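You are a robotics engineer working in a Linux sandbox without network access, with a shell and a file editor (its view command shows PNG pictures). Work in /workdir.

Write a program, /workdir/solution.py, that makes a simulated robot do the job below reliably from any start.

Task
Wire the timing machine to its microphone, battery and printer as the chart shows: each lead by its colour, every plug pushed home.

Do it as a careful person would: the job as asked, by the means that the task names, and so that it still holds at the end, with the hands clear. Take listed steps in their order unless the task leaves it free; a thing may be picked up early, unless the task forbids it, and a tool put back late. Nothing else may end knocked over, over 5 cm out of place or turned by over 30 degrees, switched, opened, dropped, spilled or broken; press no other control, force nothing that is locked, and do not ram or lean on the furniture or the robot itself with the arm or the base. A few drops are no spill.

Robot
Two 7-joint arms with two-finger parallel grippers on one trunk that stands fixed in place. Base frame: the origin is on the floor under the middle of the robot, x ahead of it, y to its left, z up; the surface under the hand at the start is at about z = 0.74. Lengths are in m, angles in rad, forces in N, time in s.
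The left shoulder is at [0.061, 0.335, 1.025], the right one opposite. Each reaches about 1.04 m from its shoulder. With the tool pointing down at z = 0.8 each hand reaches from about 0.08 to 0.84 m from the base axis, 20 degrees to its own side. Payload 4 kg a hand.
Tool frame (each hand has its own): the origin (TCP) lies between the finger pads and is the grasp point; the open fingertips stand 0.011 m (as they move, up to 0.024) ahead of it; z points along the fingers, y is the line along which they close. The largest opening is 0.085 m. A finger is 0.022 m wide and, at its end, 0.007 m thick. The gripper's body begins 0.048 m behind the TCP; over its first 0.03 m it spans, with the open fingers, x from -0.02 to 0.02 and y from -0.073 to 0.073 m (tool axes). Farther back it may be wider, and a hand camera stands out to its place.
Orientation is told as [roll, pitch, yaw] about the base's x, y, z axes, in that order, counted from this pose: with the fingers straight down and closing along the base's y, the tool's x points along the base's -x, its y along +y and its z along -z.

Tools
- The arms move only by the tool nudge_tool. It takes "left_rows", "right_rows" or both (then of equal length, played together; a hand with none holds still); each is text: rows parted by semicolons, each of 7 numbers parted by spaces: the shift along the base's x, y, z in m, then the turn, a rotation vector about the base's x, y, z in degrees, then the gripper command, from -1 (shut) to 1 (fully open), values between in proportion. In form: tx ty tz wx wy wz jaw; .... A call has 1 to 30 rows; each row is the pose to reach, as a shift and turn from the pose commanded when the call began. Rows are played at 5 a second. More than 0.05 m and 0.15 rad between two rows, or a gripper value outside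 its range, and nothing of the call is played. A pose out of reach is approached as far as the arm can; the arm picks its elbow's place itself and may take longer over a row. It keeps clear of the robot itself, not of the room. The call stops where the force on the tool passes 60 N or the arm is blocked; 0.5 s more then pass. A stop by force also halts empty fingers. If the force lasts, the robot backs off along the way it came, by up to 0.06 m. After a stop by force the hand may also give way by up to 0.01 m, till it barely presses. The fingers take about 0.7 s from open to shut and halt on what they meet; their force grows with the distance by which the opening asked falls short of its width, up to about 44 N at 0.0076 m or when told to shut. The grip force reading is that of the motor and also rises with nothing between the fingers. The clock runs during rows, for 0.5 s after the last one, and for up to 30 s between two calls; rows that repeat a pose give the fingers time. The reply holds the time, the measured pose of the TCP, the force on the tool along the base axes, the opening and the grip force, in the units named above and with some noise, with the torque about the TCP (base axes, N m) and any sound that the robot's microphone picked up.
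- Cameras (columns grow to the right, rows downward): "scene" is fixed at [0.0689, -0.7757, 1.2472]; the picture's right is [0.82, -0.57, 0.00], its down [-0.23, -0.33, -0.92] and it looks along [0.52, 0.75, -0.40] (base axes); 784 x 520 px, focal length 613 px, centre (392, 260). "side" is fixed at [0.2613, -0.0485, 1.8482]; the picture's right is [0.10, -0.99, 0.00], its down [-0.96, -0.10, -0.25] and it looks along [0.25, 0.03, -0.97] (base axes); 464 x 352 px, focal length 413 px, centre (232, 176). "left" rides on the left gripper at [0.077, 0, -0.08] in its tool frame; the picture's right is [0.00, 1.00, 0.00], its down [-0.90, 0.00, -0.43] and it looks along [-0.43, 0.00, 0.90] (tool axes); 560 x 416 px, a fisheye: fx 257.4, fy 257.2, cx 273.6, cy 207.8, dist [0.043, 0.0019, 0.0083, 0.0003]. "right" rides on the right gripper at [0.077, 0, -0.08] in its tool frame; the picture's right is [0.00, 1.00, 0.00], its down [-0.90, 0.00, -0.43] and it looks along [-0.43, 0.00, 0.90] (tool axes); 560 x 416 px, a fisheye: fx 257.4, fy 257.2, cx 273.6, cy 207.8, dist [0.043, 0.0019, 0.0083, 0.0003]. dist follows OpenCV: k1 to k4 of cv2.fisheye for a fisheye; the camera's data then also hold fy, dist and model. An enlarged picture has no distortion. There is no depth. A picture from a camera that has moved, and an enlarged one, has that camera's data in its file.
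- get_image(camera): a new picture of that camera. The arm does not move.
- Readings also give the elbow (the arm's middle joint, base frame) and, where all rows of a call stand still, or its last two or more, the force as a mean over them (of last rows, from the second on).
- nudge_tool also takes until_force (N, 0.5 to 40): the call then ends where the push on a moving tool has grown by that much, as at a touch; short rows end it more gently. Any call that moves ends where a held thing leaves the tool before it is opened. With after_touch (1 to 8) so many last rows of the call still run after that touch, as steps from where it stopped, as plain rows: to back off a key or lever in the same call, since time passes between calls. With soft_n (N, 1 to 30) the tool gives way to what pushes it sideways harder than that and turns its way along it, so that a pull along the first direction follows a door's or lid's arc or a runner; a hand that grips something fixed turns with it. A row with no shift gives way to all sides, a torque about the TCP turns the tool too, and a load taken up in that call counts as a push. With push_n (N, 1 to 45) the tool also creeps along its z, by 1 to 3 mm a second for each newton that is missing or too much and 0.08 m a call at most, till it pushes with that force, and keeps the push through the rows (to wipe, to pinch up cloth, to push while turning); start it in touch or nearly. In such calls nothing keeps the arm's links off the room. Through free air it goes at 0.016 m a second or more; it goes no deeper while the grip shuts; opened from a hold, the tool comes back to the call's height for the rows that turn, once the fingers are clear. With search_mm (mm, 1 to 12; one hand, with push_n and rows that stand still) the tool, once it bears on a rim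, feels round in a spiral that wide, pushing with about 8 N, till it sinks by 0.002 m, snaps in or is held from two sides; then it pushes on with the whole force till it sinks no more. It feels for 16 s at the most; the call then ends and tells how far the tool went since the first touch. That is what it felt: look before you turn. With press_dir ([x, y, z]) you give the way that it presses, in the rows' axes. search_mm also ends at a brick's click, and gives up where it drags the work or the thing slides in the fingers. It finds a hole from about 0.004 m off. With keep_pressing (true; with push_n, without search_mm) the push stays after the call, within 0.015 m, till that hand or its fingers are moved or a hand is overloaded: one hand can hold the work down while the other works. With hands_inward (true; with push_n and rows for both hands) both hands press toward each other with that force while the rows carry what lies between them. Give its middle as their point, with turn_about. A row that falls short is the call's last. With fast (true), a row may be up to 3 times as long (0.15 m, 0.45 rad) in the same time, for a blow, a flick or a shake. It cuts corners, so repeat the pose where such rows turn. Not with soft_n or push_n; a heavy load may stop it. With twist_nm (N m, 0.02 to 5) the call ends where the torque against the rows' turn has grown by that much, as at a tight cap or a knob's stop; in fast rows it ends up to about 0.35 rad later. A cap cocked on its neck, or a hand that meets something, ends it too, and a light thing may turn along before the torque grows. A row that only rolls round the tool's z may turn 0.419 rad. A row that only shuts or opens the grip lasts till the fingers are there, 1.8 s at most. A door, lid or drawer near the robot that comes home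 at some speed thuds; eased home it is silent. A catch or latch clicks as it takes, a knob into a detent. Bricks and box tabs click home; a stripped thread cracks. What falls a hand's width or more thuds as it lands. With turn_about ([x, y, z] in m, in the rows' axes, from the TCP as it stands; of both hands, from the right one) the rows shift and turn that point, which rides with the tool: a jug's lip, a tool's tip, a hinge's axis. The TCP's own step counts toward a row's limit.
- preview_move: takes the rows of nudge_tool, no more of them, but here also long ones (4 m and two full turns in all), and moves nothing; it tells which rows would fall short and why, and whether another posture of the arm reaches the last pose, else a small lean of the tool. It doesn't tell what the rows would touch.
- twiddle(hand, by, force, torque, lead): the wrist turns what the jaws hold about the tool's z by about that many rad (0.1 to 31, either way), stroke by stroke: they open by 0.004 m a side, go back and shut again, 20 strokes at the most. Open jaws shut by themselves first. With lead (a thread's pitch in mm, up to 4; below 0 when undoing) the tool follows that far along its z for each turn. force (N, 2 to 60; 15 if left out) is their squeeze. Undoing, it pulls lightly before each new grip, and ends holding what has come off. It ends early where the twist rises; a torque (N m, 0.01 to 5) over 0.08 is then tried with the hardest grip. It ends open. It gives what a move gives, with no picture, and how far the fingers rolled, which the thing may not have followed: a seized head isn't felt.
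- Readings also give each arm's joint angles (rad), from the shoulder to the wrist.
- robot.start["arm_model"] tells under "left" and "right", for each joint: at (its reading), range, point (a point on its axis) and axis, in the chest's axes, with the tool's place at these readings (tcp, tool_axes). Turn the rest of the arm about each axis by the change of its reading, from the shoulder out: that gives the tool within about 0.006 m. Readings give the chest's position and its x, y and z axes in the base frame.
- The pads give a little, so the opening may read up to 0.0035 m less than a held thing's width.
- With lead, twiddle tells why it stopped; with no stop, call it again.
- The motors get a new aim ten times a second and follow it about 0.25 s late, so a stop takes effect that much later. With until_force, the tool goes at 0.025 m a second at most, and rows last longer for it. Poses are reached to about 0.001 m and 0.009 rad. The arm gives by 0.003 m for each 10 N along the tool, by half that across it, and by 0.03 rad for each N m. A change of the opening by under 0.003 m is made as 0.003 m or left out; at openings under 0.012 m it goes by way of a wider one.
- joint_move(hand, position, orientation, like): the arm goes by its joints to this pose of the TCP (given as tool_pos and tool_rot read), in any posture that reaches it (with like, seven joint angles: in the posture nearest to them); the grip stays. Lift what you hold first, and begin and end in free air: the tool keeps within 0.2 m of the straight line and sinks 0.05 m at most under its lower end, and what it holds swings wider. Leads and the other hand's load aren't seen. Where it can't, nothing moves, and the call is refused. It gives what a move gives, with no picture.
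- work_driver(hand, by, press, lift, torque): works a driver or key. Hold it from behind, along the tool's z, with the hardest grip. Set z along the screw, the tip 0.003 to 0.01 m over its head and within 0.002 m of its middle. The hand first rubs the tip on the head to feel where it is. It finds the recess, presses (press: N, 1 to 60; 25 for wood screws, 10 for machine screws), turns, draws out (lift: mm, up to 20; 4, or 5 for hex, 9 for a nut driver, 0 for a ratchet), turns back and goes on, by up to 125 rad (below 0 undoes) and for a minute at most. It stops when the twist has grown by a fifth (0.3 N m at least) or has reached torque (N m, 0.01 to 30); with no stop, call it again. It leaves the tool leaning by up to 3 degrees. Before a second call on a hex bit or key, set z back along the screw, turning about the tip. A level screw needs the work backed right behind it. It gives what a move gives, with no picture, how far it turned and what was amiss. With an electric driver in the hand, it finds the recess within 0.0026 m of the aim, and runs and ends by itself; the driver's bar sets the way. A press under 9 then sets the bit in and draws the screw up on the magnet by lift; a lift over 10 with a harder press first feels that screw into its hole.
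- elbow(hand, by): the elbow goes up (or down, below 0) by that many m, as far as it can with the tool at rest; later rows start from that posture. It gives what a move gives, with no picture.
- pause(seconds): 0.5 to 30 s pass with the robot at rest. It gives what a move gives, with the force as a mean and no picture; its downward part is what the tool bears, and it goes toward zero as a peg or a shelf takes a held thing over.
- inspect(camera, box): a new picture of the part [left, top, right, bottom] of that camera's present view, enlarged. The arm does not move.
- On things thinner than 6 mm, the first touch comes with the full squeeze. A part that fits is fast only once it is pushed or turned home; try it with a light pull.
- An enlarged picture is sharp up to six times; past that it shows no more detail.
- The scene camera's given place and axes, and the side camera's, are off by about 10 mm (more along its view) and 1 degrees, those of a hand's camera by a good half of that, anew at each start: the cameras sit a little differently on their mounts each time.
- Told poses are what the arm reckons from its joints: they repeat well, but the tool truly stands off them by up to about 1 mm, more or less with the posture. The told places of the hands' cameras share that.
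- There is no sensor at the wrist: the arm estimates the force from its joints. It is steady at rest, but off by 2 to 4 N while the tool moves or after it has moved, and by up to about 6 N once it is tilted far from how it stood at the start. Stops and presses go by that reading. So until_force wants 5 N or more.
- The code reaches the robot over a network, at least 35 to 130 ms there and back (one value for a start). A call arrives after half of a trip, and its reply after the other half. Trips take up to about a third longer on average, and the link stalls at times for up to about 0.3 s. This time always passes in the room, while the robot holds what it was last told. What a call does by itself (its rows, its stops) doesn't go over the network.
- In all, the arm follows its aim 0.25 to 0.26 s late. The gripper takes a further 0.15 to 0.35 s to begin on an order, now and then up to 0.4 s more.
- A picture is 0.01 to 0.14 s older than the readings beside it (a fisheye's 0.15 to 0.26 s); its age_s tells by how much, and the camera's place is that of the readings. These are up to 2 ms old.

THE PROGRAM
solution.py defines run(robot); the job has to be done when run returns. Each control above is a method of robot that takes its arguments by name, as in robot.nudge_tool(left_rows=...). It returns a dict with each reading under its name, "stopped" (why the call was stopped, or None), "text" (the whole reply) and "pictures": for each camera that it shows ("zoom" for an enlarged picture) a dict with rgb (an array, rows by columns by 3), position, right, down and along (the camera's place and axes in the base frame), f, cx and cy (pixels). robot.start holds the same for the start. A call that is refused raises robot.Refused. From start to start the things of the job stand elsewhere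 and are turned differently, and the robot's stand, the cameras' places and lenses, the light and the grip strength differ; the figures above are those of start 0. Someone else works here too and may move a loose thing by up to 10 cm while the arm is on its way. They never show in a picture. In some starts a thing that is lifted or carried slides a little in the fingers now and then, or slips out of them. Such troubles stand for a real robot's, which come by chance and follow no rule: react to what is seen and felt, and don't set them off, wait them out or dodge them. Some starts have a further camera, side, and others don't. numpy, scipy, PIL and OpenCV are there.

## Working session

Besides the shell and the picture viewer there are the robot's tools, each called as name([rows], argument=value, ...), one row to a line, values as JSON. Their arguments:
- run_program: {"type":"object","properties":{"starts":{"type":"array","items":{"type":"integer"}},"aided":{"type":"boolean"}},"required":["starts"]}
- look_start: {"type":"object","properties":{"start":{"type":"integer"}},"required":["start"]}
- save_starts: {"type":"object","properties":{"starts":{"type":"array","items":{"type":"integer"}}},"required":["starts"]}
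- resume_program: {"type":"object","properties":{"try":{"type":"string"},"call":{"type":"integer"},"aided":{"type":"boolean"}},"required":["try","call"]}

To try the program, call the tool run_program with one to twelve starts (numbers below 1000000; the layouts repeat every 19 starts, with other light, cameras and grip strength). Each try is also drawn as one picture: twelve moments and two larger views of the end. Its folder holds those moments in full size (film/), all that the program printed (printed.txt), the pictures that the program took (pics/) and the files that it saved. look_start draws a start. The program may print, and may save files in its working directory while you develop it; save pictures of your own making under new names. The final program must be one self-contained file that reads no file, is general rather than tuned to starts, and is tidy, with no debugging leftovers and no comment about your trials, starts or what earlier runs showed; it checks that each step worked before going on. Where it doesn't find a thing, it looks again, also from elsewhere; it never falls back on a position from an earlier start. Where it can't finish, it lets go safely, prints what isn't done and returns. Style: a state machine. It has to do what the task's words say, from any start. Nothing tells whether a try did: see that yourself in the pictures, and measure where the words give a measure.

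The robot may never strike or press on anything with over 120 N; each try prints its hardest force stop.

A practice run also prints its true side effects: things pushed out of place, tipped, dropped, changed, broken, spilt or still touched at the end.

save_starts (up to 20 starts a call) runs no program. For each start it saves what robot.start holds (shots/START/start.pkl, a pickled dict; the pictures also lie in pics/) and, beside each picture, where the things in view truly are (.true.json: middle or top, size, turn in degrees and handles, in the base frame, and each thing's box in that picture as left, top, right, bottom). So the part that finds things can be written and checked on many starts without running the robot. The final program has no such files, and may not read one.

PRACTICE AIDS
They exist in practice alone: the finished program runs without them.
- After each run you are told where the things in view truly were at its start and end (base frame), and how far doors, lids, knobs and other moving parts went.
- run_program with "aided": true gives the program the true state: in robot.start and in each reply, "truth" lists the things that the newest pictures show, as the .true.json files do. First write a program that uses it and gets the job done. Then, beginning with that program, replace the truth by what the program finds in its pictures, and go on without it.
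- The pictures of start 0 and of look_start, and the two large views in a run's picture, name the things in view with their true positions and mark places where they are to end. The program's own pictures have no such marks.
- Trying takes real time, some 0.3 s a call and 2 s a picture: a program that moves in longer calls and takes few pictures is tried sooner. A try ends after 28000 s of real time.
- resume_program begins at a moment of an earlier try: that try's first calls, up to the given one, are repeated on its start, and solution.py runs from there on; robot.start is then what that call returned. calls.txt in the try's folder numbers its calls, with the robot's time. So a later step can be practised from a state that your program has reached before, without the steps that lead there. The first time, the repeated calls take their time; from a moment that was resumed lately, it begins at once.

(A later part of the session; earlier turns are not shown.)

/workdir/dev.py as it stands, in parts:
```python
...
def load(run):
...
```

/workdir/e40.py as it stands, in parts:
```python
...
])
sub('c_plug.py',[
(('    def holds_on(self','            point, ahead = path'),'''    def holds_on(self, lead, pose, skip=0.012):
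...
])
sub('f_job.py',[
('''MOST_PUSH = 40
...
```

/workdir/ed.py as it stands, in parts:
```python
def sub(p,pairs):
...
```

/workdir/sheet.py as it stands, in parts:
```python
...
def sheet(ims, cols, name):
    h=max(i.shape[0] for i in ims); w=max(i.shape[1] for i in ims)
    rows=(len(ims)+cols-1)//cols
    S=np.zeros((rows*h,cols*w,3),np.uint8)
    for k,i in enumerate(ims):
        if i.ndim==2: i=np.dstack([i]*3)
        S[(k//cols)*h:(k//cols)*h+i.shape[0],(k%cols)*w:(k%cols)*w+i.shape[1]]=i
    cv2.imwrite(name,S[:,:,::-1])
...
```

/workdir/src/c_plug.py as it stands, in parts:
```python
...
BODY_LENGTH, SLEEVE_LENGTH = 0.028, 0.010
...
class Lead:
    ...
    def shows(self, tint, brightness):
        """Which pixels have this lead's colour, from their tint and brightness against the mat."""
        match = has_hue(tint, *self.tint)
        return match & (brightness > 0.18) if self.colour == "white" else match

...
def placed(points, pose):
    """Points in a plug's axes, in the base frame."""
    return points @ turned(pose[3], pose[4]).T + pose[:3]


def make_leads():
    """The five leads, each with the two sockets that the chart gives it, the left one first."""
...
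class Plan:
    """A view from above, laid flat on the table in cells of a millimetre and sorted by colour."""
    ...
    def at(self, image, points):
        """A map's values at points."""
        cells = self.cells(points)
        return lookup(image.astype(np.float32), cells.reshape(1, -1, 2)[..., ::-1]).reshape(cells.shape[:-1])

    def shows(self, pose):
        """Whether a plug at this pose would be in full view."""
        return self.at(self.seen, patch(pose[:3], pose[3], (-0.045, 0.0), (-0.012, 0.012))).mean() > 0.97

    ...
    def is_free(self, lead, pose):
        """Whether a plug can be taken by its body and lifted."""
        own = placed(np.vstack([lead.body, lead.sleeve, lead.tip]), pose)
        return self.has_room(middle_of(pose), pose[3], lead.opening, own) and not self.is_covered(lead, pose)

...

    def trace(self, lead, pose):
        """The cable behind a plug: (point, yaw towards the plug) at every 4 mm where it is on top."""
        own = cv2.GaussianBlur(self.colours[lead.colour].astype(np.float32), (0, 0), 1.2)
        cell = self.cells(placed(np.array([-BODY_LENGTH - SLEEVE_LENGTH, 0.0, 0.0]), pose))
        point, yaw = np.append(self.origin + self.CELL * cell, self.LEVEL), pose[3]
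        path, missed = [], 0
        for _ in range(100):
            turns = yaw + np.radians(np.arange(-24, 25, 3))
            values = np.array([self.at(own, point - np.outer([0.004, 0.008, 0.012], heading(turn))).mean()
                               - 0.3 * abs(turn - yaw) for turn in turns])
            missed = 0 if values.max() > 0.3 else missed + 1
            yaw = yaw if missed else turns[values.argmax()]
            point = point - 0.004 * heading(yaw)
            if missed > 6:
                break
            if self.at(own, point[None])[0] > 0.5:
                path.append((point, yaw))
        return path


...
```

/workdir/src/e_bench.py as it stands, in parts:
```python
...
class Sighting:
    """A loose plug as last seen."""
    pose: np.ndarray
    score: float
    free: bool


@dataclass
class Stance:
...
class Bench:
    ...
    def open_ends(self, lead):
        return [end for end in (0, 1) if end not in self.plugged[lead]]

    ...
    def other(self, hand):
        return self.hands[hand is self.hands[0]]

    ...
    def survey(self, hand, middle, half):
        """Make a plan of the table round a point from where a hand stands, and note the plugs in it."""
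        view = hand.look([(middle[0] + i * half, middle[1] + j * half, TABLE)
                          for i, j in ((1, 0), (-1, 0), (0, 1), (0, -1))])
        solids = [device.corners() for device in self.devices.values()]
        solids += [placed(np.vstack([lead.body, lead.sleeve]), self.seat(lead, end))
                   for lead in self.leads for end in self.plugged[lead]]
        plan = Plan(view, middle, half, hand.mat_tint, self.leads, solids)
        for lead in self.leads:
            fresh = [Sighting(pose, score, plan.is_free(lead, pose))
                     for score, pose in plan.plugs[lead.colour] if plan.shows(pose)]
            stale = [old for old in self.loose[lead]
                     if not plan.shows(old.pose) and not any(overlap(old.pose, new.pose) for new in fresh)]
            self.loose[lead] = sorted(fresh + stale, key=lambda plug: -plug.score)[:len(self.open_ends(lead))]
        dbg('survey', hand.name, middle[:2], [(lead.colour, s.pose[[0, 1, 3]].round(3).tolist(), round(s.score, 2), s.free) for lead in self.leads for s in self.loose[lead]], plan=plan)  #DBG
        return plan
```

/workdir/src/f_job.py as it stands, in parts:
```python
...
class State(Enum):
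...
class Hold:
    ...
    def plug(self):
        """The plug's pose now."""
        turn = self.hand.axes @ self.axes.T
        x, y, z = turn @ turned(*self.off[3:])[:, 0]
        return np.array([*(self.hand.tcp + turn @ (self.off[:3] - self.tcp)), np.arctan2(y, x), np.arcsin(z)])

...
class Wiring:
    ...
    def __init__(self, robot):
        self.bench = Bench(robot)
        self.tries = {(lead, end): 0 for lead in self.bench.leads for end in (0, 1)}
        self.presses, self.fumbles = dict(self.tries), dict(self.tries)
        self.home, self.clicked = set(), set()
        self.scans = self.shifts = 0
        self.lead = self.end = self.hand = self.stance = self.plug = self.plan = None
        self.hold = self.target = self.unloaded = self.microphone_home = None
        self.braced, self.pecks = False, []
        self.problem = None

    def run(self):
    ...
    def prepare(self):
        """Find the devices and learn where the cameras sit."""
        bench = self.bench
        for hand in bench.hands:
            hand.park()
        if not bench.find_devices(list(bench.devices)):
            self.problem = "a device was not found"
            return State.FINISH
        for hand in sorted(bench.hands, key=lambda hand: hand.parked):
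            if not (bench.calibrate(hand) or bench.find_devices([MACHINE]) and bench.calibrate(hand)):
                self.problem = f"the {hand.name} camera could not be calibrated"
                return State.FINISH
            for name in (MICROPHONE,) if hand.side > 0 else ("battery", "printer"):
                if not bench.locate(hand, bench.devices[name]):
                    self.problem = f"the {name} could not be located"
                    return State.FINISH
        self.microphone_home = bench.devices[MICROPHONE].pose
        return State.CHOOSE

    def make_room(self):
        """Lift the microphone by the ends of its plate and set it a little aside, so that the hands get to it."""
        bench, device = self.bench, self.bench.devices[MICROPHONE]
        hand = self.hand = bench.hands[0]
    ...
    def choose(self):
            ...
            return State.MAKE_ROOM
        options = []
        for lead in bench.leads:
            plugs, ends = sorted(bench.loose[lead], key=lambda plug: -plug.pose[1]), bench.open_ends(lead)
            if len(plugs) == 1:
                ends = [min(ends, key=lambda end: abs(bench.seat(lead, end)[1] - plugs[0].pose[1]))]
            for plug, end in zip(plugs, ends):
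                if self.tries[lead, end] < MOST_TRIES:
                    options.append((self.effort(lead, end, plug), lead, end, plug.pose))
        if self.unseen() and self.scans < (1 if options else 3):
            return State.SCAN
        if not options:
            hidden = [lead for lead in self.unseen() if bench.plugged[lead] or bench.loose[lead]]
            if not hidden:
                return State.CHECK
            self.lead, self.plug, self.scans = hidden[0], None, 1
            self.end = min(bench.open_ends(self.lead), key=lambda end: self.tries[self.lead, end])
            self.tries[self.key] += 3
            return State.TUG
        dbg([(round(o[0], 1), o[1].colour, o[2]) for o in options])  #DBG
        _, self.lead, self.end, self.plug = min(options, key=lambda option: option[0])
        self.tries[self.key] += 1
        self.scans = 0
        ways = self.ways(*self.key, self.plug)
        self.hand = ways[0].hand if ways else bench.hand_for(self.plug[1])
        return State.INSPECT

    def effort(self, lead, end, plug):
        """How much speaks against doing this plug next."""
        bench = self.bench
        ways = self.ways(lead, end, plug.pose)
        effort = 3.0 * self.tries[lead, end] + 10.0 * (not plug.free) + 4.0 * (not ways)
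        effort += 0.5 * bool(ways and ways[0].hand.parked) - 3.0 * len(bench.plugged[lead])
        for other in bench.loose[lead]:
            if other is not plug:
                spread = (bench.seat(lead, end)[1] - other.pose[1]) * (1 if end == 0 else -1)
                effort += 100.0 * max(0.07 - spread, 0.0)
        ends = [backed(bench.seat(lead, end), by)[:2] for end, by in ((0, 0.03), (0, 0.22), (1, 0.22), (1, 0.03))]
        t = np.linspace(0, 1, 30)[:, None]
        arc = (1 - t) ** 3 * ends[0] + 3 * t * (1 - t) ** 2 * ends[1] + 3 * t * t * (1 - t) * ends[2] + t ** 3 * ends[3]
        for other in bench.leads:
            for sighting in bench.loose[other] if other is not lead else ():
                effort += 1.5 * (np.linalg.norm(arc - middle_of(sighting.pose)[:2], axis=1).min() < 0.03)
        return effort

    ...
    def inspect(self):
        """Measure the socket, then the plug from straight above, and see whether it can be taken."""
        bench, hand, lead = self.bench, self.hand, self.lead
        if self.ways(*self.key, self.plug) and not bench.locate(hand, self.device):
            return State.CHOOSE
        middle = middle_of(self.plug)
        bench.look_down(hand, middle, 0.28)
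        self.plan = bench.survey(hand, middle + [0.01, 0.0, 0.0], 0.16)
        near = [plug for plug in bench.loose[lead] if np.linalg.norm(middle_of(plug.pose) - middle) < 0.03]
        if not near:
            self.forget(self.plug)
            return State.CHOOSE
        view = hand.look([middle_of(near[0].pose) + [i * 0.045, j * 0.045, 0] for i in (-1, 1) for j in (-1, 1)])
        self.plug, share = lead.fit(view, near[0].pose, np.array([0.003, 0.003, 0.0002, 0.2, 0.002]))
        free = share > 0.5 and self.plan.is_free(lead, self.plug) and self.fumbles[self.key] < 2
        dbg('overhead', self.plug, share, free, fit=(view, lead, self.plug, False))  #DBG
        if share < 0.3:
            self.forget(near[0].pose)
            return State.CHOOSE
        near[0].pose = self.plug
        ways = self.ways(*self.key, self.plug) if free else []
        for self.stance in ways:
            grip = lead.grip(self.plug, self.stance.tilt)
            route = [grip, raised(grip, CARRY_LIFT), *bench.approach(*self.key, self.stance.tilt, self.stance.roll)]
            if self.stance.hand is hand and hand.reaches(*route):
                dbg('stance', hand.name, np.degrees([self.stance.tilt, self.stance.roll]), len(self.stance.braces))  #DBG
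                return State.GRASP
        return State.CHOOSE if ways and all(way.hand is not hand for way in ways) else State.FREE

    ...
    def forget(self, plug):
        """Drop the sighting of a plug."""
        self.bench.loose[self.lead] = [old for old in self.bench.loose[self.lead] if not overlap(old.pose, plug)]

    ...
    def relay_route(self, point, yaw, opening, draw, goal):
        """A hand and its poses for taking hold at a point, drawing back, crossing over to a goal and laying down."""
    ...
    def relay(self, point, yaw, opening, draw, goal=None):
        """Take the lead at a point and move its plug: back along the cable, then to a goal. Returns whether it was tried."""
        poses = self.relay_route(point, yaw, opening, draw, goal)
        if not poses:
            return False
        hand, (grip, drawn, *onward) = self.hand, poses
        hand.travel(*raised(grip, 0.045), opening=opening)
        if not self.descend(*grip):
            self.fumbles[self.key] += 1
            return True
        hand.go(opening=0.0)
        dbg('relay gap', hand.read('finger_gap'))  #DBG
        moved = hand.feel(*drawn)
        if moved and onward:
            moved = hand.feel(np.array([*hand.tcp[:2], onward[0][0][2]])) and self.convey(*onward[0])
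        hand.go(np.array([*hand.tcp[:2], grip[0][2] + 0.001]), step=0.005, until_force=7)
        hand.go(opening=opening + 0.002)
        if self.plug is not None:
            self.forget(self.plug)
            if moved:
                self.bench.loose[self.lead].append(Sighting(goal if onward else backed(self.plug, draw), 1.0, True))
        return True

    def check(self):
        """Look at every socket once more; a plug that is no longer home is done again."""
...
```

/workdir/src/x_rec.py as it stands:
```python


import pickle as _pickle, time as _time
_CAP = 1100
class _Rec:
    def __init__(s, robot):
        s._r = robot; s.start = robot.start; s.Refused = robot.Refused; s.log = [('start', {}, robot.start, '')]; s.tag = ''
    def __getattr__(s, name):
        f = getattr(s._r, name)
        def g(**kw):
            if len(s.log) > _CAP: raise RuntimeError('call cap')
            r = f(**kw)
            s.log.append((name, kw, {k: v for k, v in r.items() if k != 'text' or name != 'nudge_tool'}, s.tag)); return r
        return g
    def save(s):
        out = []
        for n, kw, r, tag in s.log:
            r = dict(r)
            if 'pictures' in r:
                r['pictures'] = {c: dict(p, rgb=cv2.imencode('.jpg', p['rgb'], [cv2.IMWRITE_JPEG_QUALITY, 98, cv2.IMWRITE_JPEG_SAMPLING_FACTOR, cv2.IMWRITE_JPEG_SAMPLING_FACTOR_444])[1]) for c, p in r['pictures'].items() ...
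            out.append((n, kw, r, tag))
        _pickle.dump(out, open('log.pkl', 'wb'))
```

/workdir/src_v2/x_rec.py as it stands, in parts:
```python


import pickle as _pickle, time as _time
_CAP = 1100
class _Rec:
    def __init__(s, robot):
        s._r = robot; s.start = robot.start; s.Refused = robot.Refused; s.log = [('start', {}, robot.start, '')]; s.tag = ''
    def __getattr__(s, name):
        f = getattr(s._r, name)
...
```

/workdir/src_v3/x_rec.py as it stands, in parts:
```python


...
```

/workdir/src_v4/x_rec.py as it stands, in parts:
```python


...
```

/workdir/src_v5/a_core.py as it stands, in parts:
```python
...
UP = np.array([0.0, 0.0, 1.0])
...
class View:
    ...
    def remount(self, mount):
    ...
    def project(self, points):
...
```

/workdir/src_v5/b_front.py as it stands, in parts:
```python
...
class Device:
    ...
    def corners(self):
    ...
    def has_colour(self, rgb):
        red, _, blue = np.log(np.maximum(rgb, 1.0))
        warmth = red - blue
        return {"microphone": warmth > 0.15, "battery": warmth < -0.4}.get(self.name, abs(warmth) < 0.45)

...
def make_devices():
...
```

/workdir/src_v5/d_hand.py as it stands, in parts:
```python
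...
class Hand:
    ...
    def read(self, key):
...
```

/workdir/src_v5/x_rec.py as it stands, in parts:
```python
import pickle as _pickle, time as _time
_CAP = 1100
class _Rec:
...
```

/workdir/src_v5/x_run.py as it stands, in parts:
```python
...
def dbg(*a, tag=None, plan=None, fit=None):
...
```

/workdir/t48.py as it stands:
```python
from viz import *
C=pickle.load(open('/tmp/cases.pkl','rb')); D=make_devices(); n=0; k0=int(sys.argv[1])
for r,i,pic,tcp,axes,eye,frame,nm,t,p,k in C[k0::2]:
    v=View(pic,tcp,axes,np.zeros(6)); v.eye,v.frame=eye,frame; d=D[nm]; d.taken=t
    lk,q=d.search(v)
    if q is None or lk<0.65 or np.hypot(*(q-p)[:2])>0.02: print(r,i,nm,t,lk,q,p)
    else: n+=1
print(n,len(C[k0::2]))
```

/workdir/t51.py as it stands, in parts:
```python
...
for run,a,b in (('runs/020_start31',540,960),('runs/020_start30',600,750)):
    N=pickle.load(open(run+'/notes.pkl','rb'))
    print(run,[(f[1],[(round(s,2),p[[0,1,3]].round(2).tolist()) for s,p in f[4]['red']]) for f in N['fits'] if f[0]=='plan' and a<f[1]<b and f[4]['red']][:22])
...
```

```bash
cd /workdir && cat > t52.py <<'E'
import glob,re,numpy as np
for run in sorted(glob.glob('runs/0[12][049]_start*')):
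    try: txt=open(run+'/dbg.txt').read()
    except: continue
    out=[]; seen=set()
    for m in re.finditer(r'\n(\d+) locate ([a-z ]+) \d+ \[([^\]]*)\] \[([^\]]*)\]',txt):
        d=np.array(m[4].split(),float)
        if np.hypot(*d[:2])>(4 if m[2] in seen else 15): out.append('%s %s %s'%(m[1],m[2][:3],d[:3].round().astype(int).tolist()))
        seen.add(m[2])
    print(run[5:],'; '.join(out))
E
python3 t52.py; ls runs/020_start35; cat runs/020_start35/*.txt | grep -v "^[0-9]" | head -20
```

```text
010_start0 220 mic [8, 0, -27]; 247 mic [4, 1, -21]; 313 mic [9, 0, 34]; 346 mic [14, 2, 47]
010_start1 268 mic [16, -1, 85]; 303 mic [7, 2, 27]; 338 mic [10, 3, 26]; 547 tim [10, 0, 14]; 713 pri [2, 8, -61]; 876 pri [5, -3, 33]
010_start3 222 pri [0, -5, 15]; 295 pri [0, 4, -5]; 440 tim [7, -1, 12]; 484 tim [5, 1, 1]; 560 pri [5, 2, -53]; 592 pri [6, 0, -39]; 729 mic [8, 3, 17]; 765 mic [6, -1, 35]; 801 mic [17, 7, 51]; 980 tim [5, 1, -33]
010_start6 252 pri [12, -4, 91]; 378 tim [6, 1, -40]; 421 tim [5, 1, -43]; 469 mic [2, 5, -46]; 877 bat [8, -4, 57]
014_start0 184 mic [14, 1, -28]; 458 tim [4, -2, 21]; 635 pri [9, -6, 65]; 759 bat [8, -2, 67]
014_start17 
014_start9 145 mic [9, -1, 65]; 180 mic [10, 2, 56]; 239 tim [6, -3, 61]; 279 tim [6, -3, 51]; 338 tim [5, -3, 53]; 392 tim [5, -2, 52]; 495 mic [17, 12, -53]; 534 mic [17, 9, -55]; 568 mic [16, 5, -41]; 593 mic [16, 5, -54]; 722 tim [4, 0, 15]; 819 pri [9, -9, 73]; 908 pri [9, -8, 61]; 1057 tim [11, 6, -87]
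019_start20 
019_start21 
019_start26 
019_start29 
019_start33 370 tim [1, 4, -9]
019_start37 
020_start23 
020_start24 
020_start25 
020_start27 
020_start28 
020_start30 767 tim [-7, -1, 24]
020_start31 
020_start32 40 pri [-16, 4, -9]
020_start34 
020_start35 
020_start36 
020_start40 
calls.txt
dbg.txt
film
film.png
log.pkl
notes.pkl
pics
printed.txt
solution.py
All ten plugs are home.
```

```bash
cd /workdir && cat ed.py && cat > e1.py <<'E'
from ed import sub
sub('b_front.py',[('''{"microphone": warmth > 0.15, "battery": warmth < -0.4}.get(self.name, abs(warmth) < 0.45)''',
 '''{"microphone": warmth > -0.1, "battery": warmth < -0.4}.get(self.name, abs(warmth) < 0.6)''')])
sub('c_plug.py',[('''    def trace(self, lead, pose):
''','''    def overlying(self, lead, pose):
        """The colours of the other leads that lie across the cable behind a plug."""
        points = [point for point, _ in self.trace(lead, pose)]
        gaps = [np.linspace(a, b, 12) for a, b in zip(points, points[1:]) if np.linalg.norm(a - b) > 0.005]
        return {colour for colour, cells in self.colours.items()
                if colour != lead.colour and any(self.at(cells, gap).mean() > 0.25 for gap in gaps)}

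    def trace(self, lead, pose):
''')])
sub('e_bench.py',[('''    free: bool

''','''    free: bool
    under: set = frozenset()

'''),
('''Sighting(pose, score, plan.is_free(lead, pose))''','''Sighting(pose, score, plan.is_free(lead, pose), plan.overlying(lead, pose))'''),
('''round(s.score, 2), s.free)''','''round(s.score, 2), bool(s.free), sorted(s.under))''')])
E
python3 e1.py && ./mk.sh && cat viz.py | head -40 && cat > t53.py <<'E'
from viz import *
import re
L=make_leads()
ims=[]
for run in sys.argv[1:]:
    V={v.i:v for v in load(run)}; N=pickle.load(open(run+'/notes.pkl','rb')); D=make_devices()
    for n,d in D.items(): d.pose=N['dev'][n]
    P=[f for f in N['fits'] if f[0]=='plan'][:4]
    for f in P[1:3]:
        v=V[f[1]]; v.tcp=v.tcp-N['lift'][v.hand]*UP; v.remount(N['mount'][v.hand])
        p=Plan(v,f[3]+0.19,0.19,N['tint'][v.hand],L,[d.corners() for d in D.values()])
        im=v.rgb.copy()
        for l in L:
            for s,pose in p.plugs[l.colour]:
                if p.shows(pose):
                    u=v.project(pose[:3]).astype(int); cv2.putText(im,'<'+''.join(c[0] for c in p.overlying(l,pose)),(int(u[0])-10,int(u[1])+30),0,0.7,(255,0,255),2)
        cv2.putText(im,run[5:]+' %d'%f[1],(5,20),0,0.6,(255,0,0),2); ims.append(im)
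sheet(ims,4,'v/a.png')
E
python3 t53.py runs/020_start{30,31,23,24,25,27}
```

```text
def sub(p,pairs):
    p='/workdir/src/'+p; s=open(p).read()
    for a,b in pairs:
        if isinstance(a,tuple):
            assert s.count(a[0])==1,(p,a,s.count(a[0])); i=s.index(a[0]); j=s.index(a[1],i+1) if a[1] else len(s); s=s[:i]+b+s[j:]
        else:
            assert s.count(a)==1,(p,a,s.count(a)); s=s.replace(a,b)
    open(p,'w').write(s)
from dev import *
COL={'yellow':(255,255,0),'blue':(0,0,255),'red':(255,0,0),'white':(255,255,255),'green':(0,255,0)}
def draw_plan(P,leads,raw=False):
    im=np.zeros_like(P.rgb); im[P.seen]=(50,40,30); im[P.seen&P.table]=(120,90,60); im[P.mat]=(90,110,130)
    for c,m in P.colours.items(): im[m]=COL[c]
    if raw: im=P.rgb
    n=im.shape[0]-1; im=im[::-1,::-1].copy()
    px=lambda p:(n-P.cells(p)[...,::-1]).round().astype(int)
    for L in leads:
        for sc,p in P.plugs[L.colour]:
            a,b=px(placed(np.array([[-0.028,0,0],[0,0,0]]),p))
            cv2.arrowedLine(im,tuple(a),tuple(b),(255,0,255),1); cv2.putText(im,'%s%.2f%s'%(L.colour[0],sc,'' if P.is_free(L,p) else 'X'),tuple(b),0,0.45,(0,255,255),1)
            for q,y in P.holds_on(L,p): cv2.circle(im,tuple(px(q)),1,(0,0,0),-1)
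    return im
def draw_fit(v,L,p,held=False,im=None):
    im=v.rgb.copy() if im is None else im
    pts,nor,found,n=L.edges(v,p,0.0007,held)
    for u in v.project(placed(L.rim(v,p)[0],p)): cv2.circle(im,tuple((u*16).round().astype(int)),12,(255,0,255),-1,cv2.LINE_AA,4)
    for u in found: cv2.circle(im,tuple((u*16).round().astype(int)),12,(0,255,255),-1,cv2.LINE_AA,4)
    return im
```

View /workdir/v/a.png

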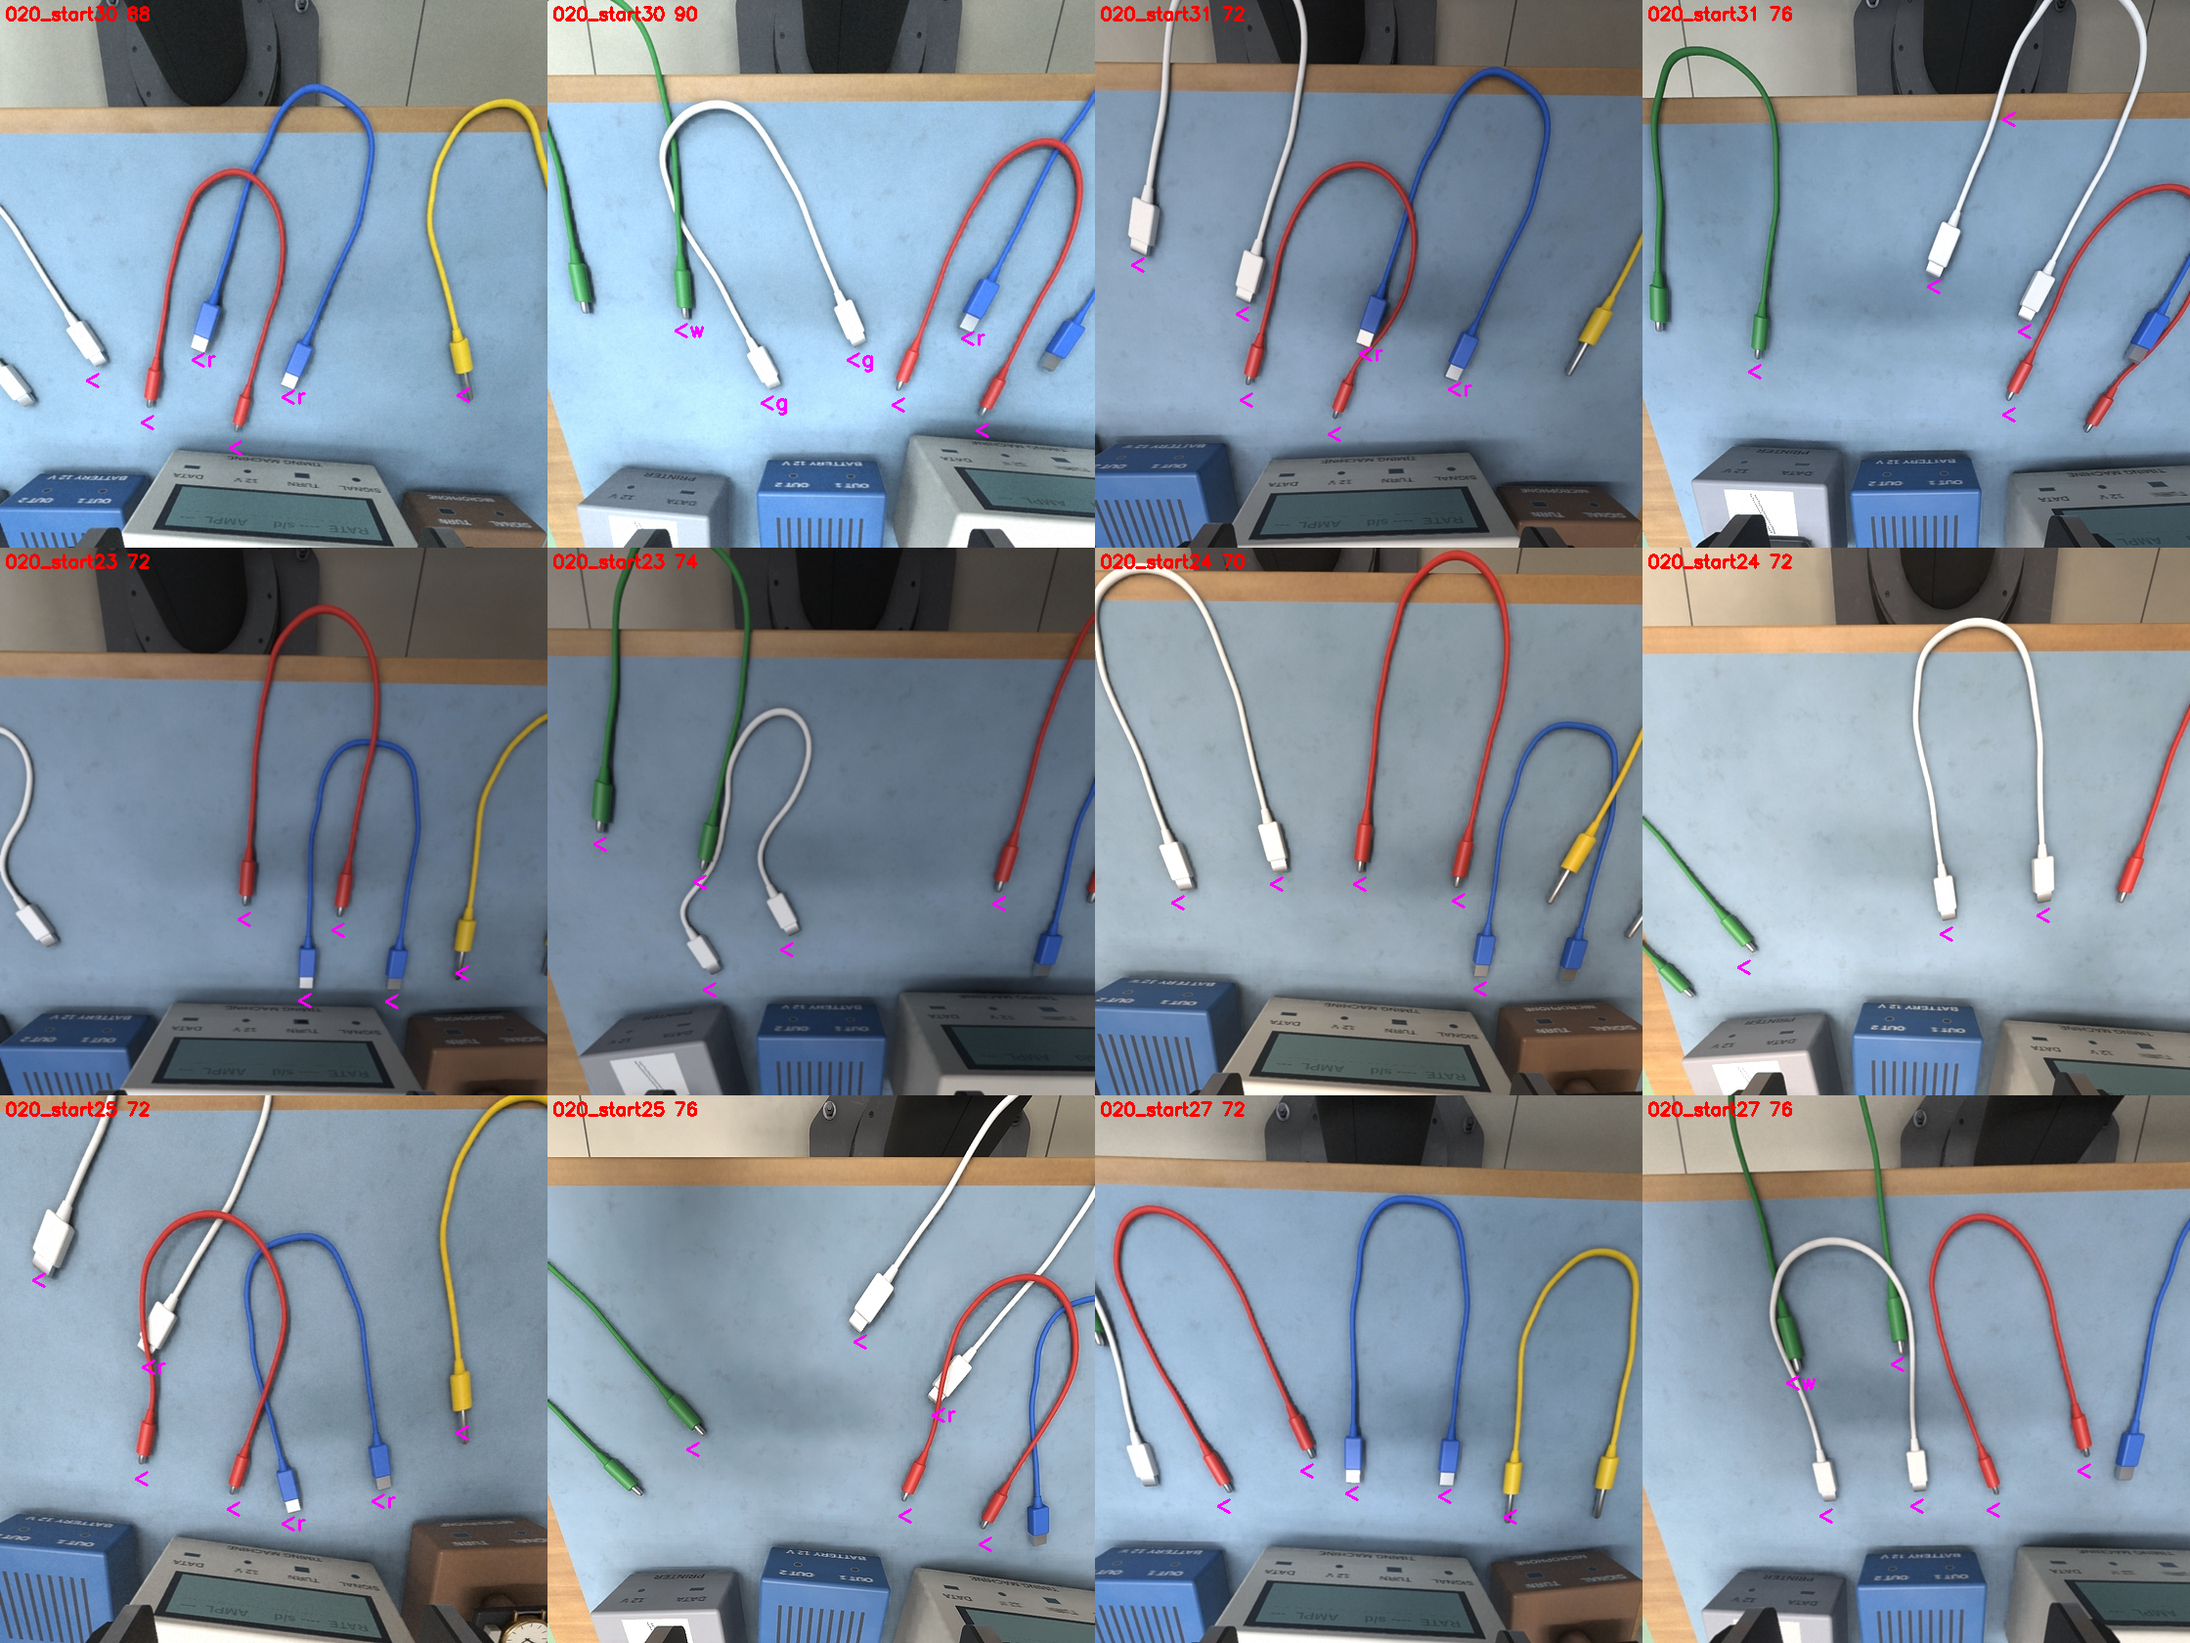

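```bash
cd /workdir && cat > e2.py <<'E'
from ed import sub
sub('c_plug.py',[(('''        points = [point for point, _ in self.trace(lead, pose)]
''','''    def trace(self'''),'''        points = [placed(np.array([-BODY_LENGTH, 0.0, 0.0]), pose), *(point for point, _ in self.trace(lead, pose))]
        line = np.vstack([points[0], *(np.linspace(a, b, 2 + round(np.linalg.norm(a - b) / self.CELL))
                                       for a, b in zip(points, points[1:]))])
        return {colour for colour, cells in self.colours.items() if colour != lead.colour and self.at(cells, line).sum() > 2}

''')])
sub('f_job.py',[
('''        self.braced, self.pecks = False, []
        self.problem = None
''','''        self.braced, self.has_choice = False, False
        self.pecks, self.failed_holds = [], []
        self.problem = None
'''),
('''options.append((self.effort(lead, end, plug), lead, end, plug.pose))''','''options.append((self.effort(lead, end, plug), lead, end, plug))'''),
('''        _, self.lead, self.end, self.plug = min(options, key=lambda option: option[0])
''','''        _, self.lead, self.end, plug = min(options, key=lambda option: option[0])
        self.plug, self.has_choice = plug.pose, plug.free and len(options) > 1
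'''),
('''            for sighting in bench.loose[other] if other is not lead else ():
''','''            effort += 2.5 * bool(other.colour in plug.under and bench.open_ends(other))
            for sighting in bench.loose[other] if other is not lead else ():
'''),
('''        near[0].pose = self.plug
''','''        near[0].pose, near[0].free = self.plug, free
        if self.has_choice and not free:
            return State.CHOOSE
'''),
('''                break
        return State.CHOOSE

    def clear_place''','''                return State.CHOOSE
        self.failed_holds.clear()
        return State.CHOOSE

    def clear_place'''),
('''        poses = self.relay_route(point, yaw, opening, draw, goal)
        if not poses:
            return False
''','''        if any(np.linalg.norm(point - other) < 0.025 for other in self.failed_holds):
            return False
        poses = self.relay_route(point, yaw, opening, draw, goal)
        if not poses:
            return False
        self.failed_holds.append(point)
'''),
('''        if self.plug is not None:
            self.forget(self.plug)
''','''        if moved:
            self.failed_holds.clear()
        if self.plug is not None:
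            self.forget(self.plug)
'''),
])
E
python3 e2.py && ./mk.sh && python3 t53.py runs/020_start{30,31,23,24,25,27}
```

```text
(no output)
```

View /workdir/v/a.png

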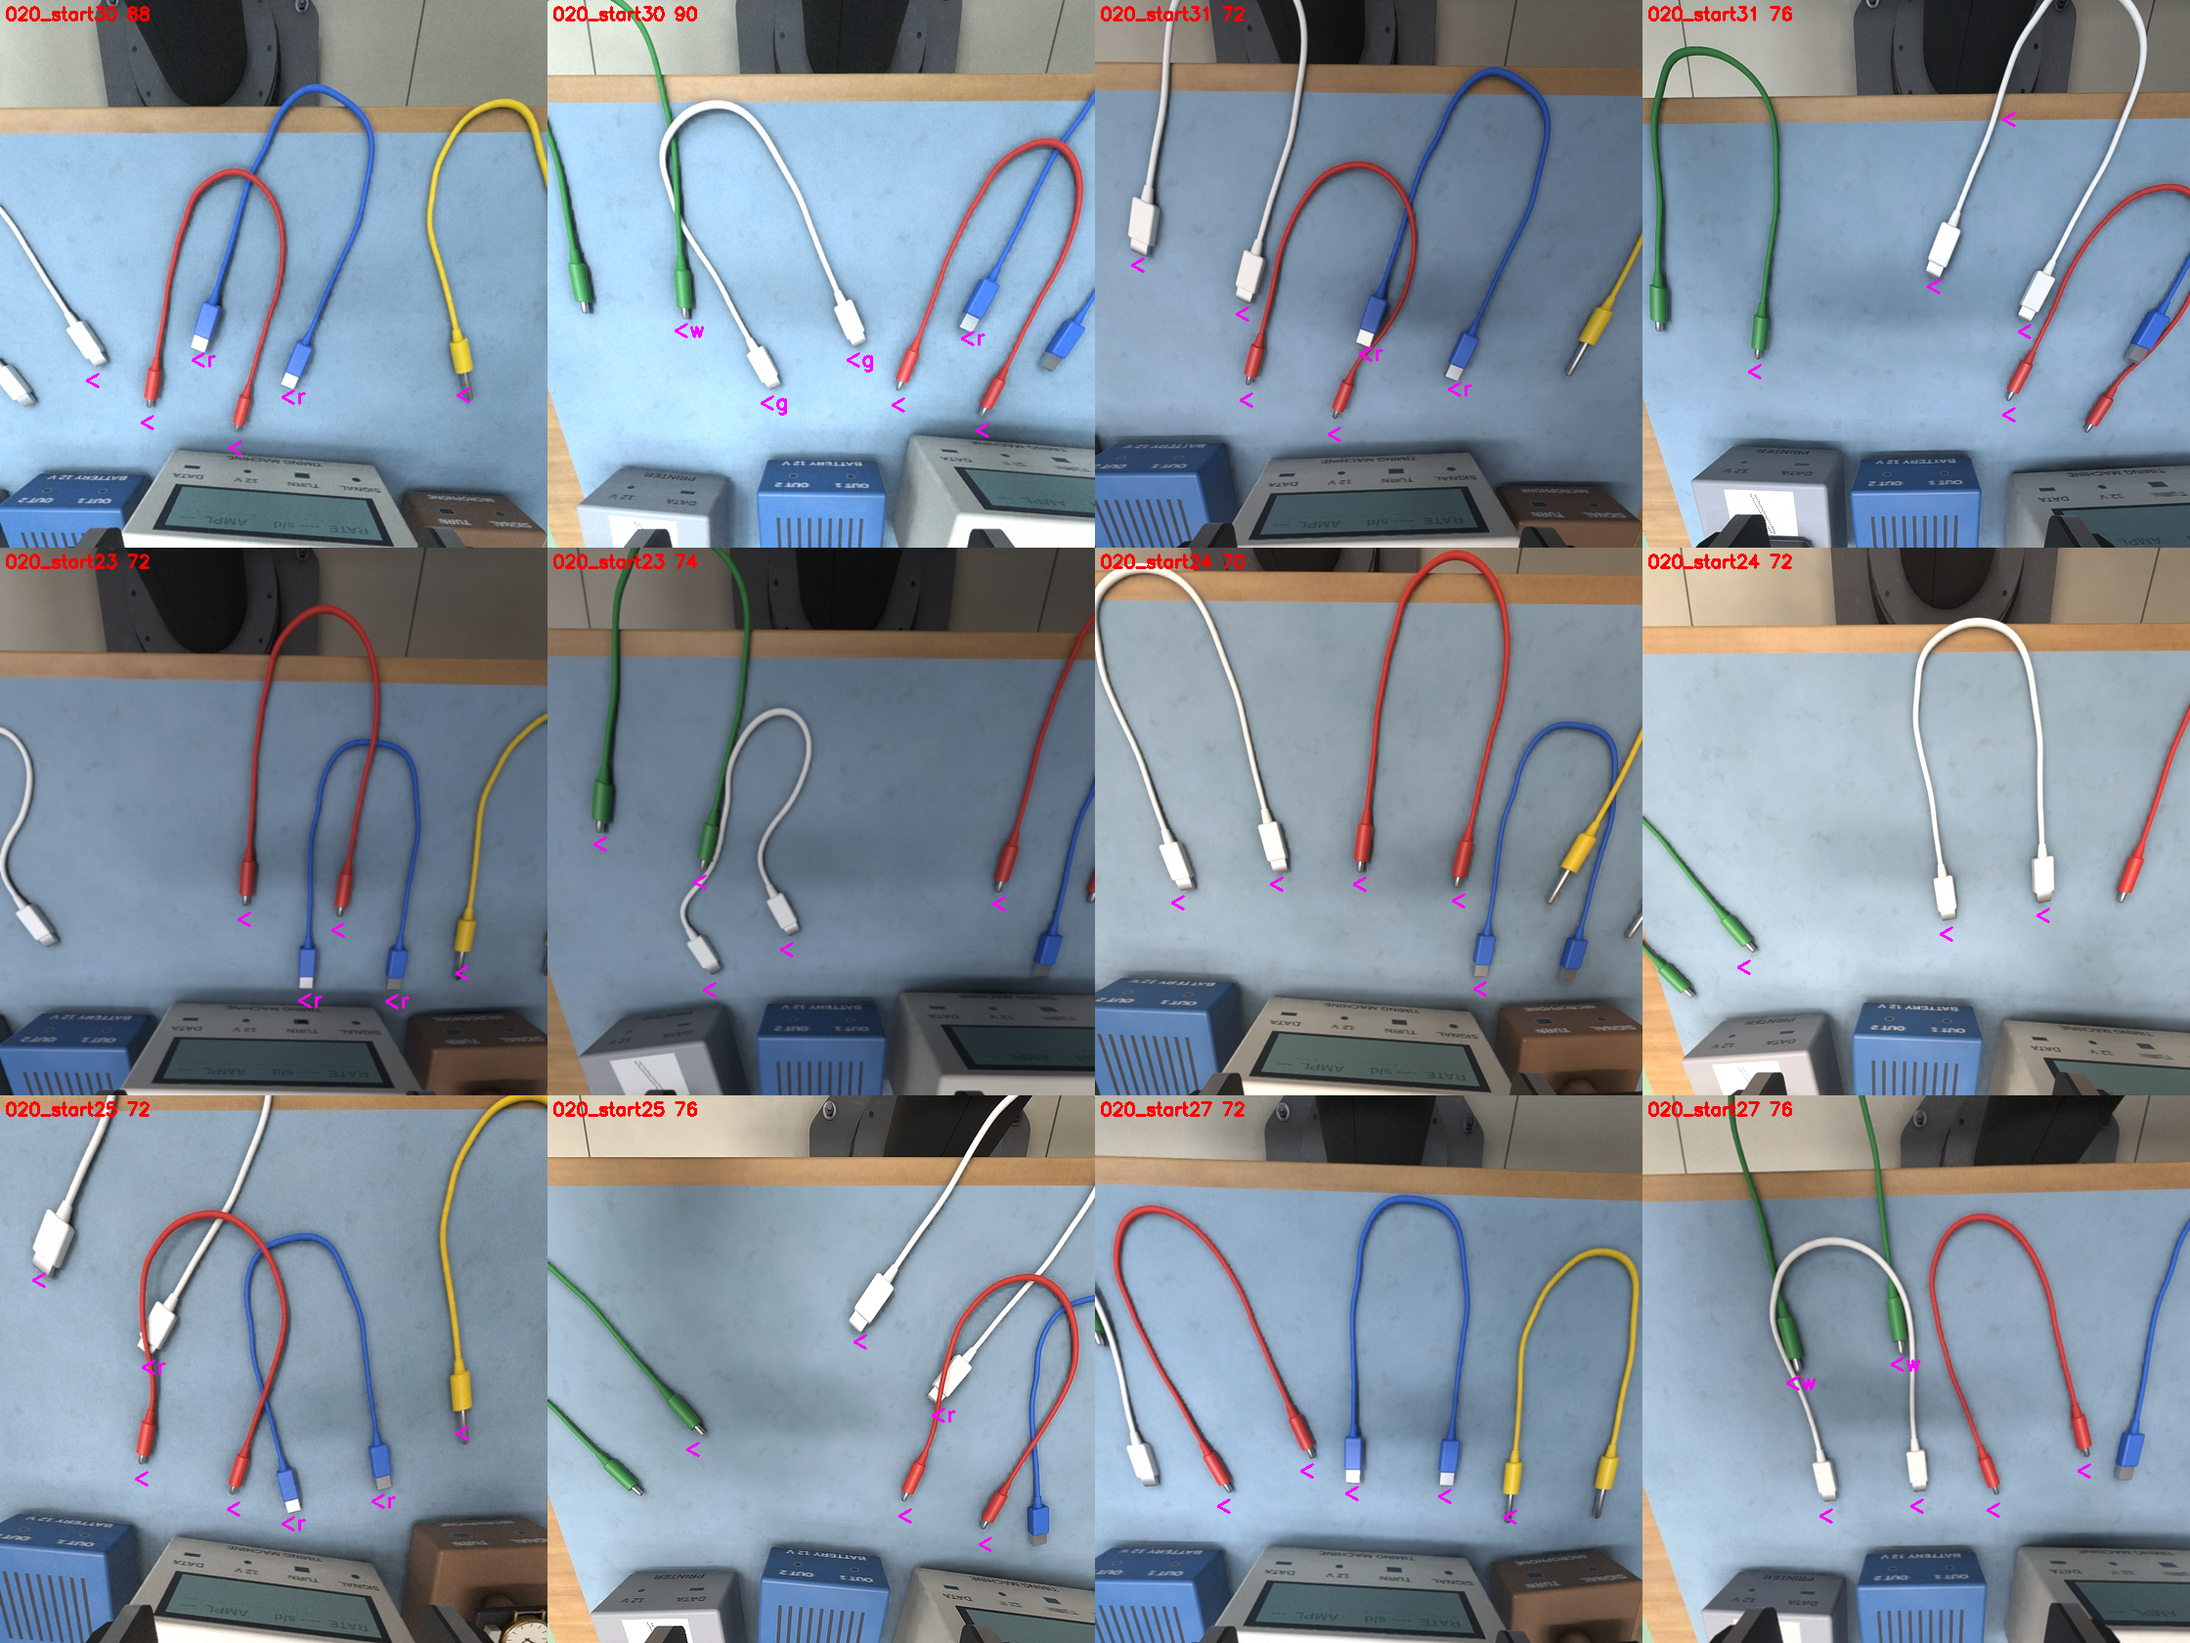

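```bash
cd /workdir && sed -i 's/_CAP = 1100/_CAP = 1600/' src/x_rec.py && ./mk.sh && (python3 t48.py 0 > /tmp/o0 & python3 t48.py 1 > /tmp/o1; wait; cat /tmp/o0 /tmp/o1); df -h /workdir | tail -1
```

```text
77 77
77 77
/dev/vda        252G  5.3G   76G   7% /
```

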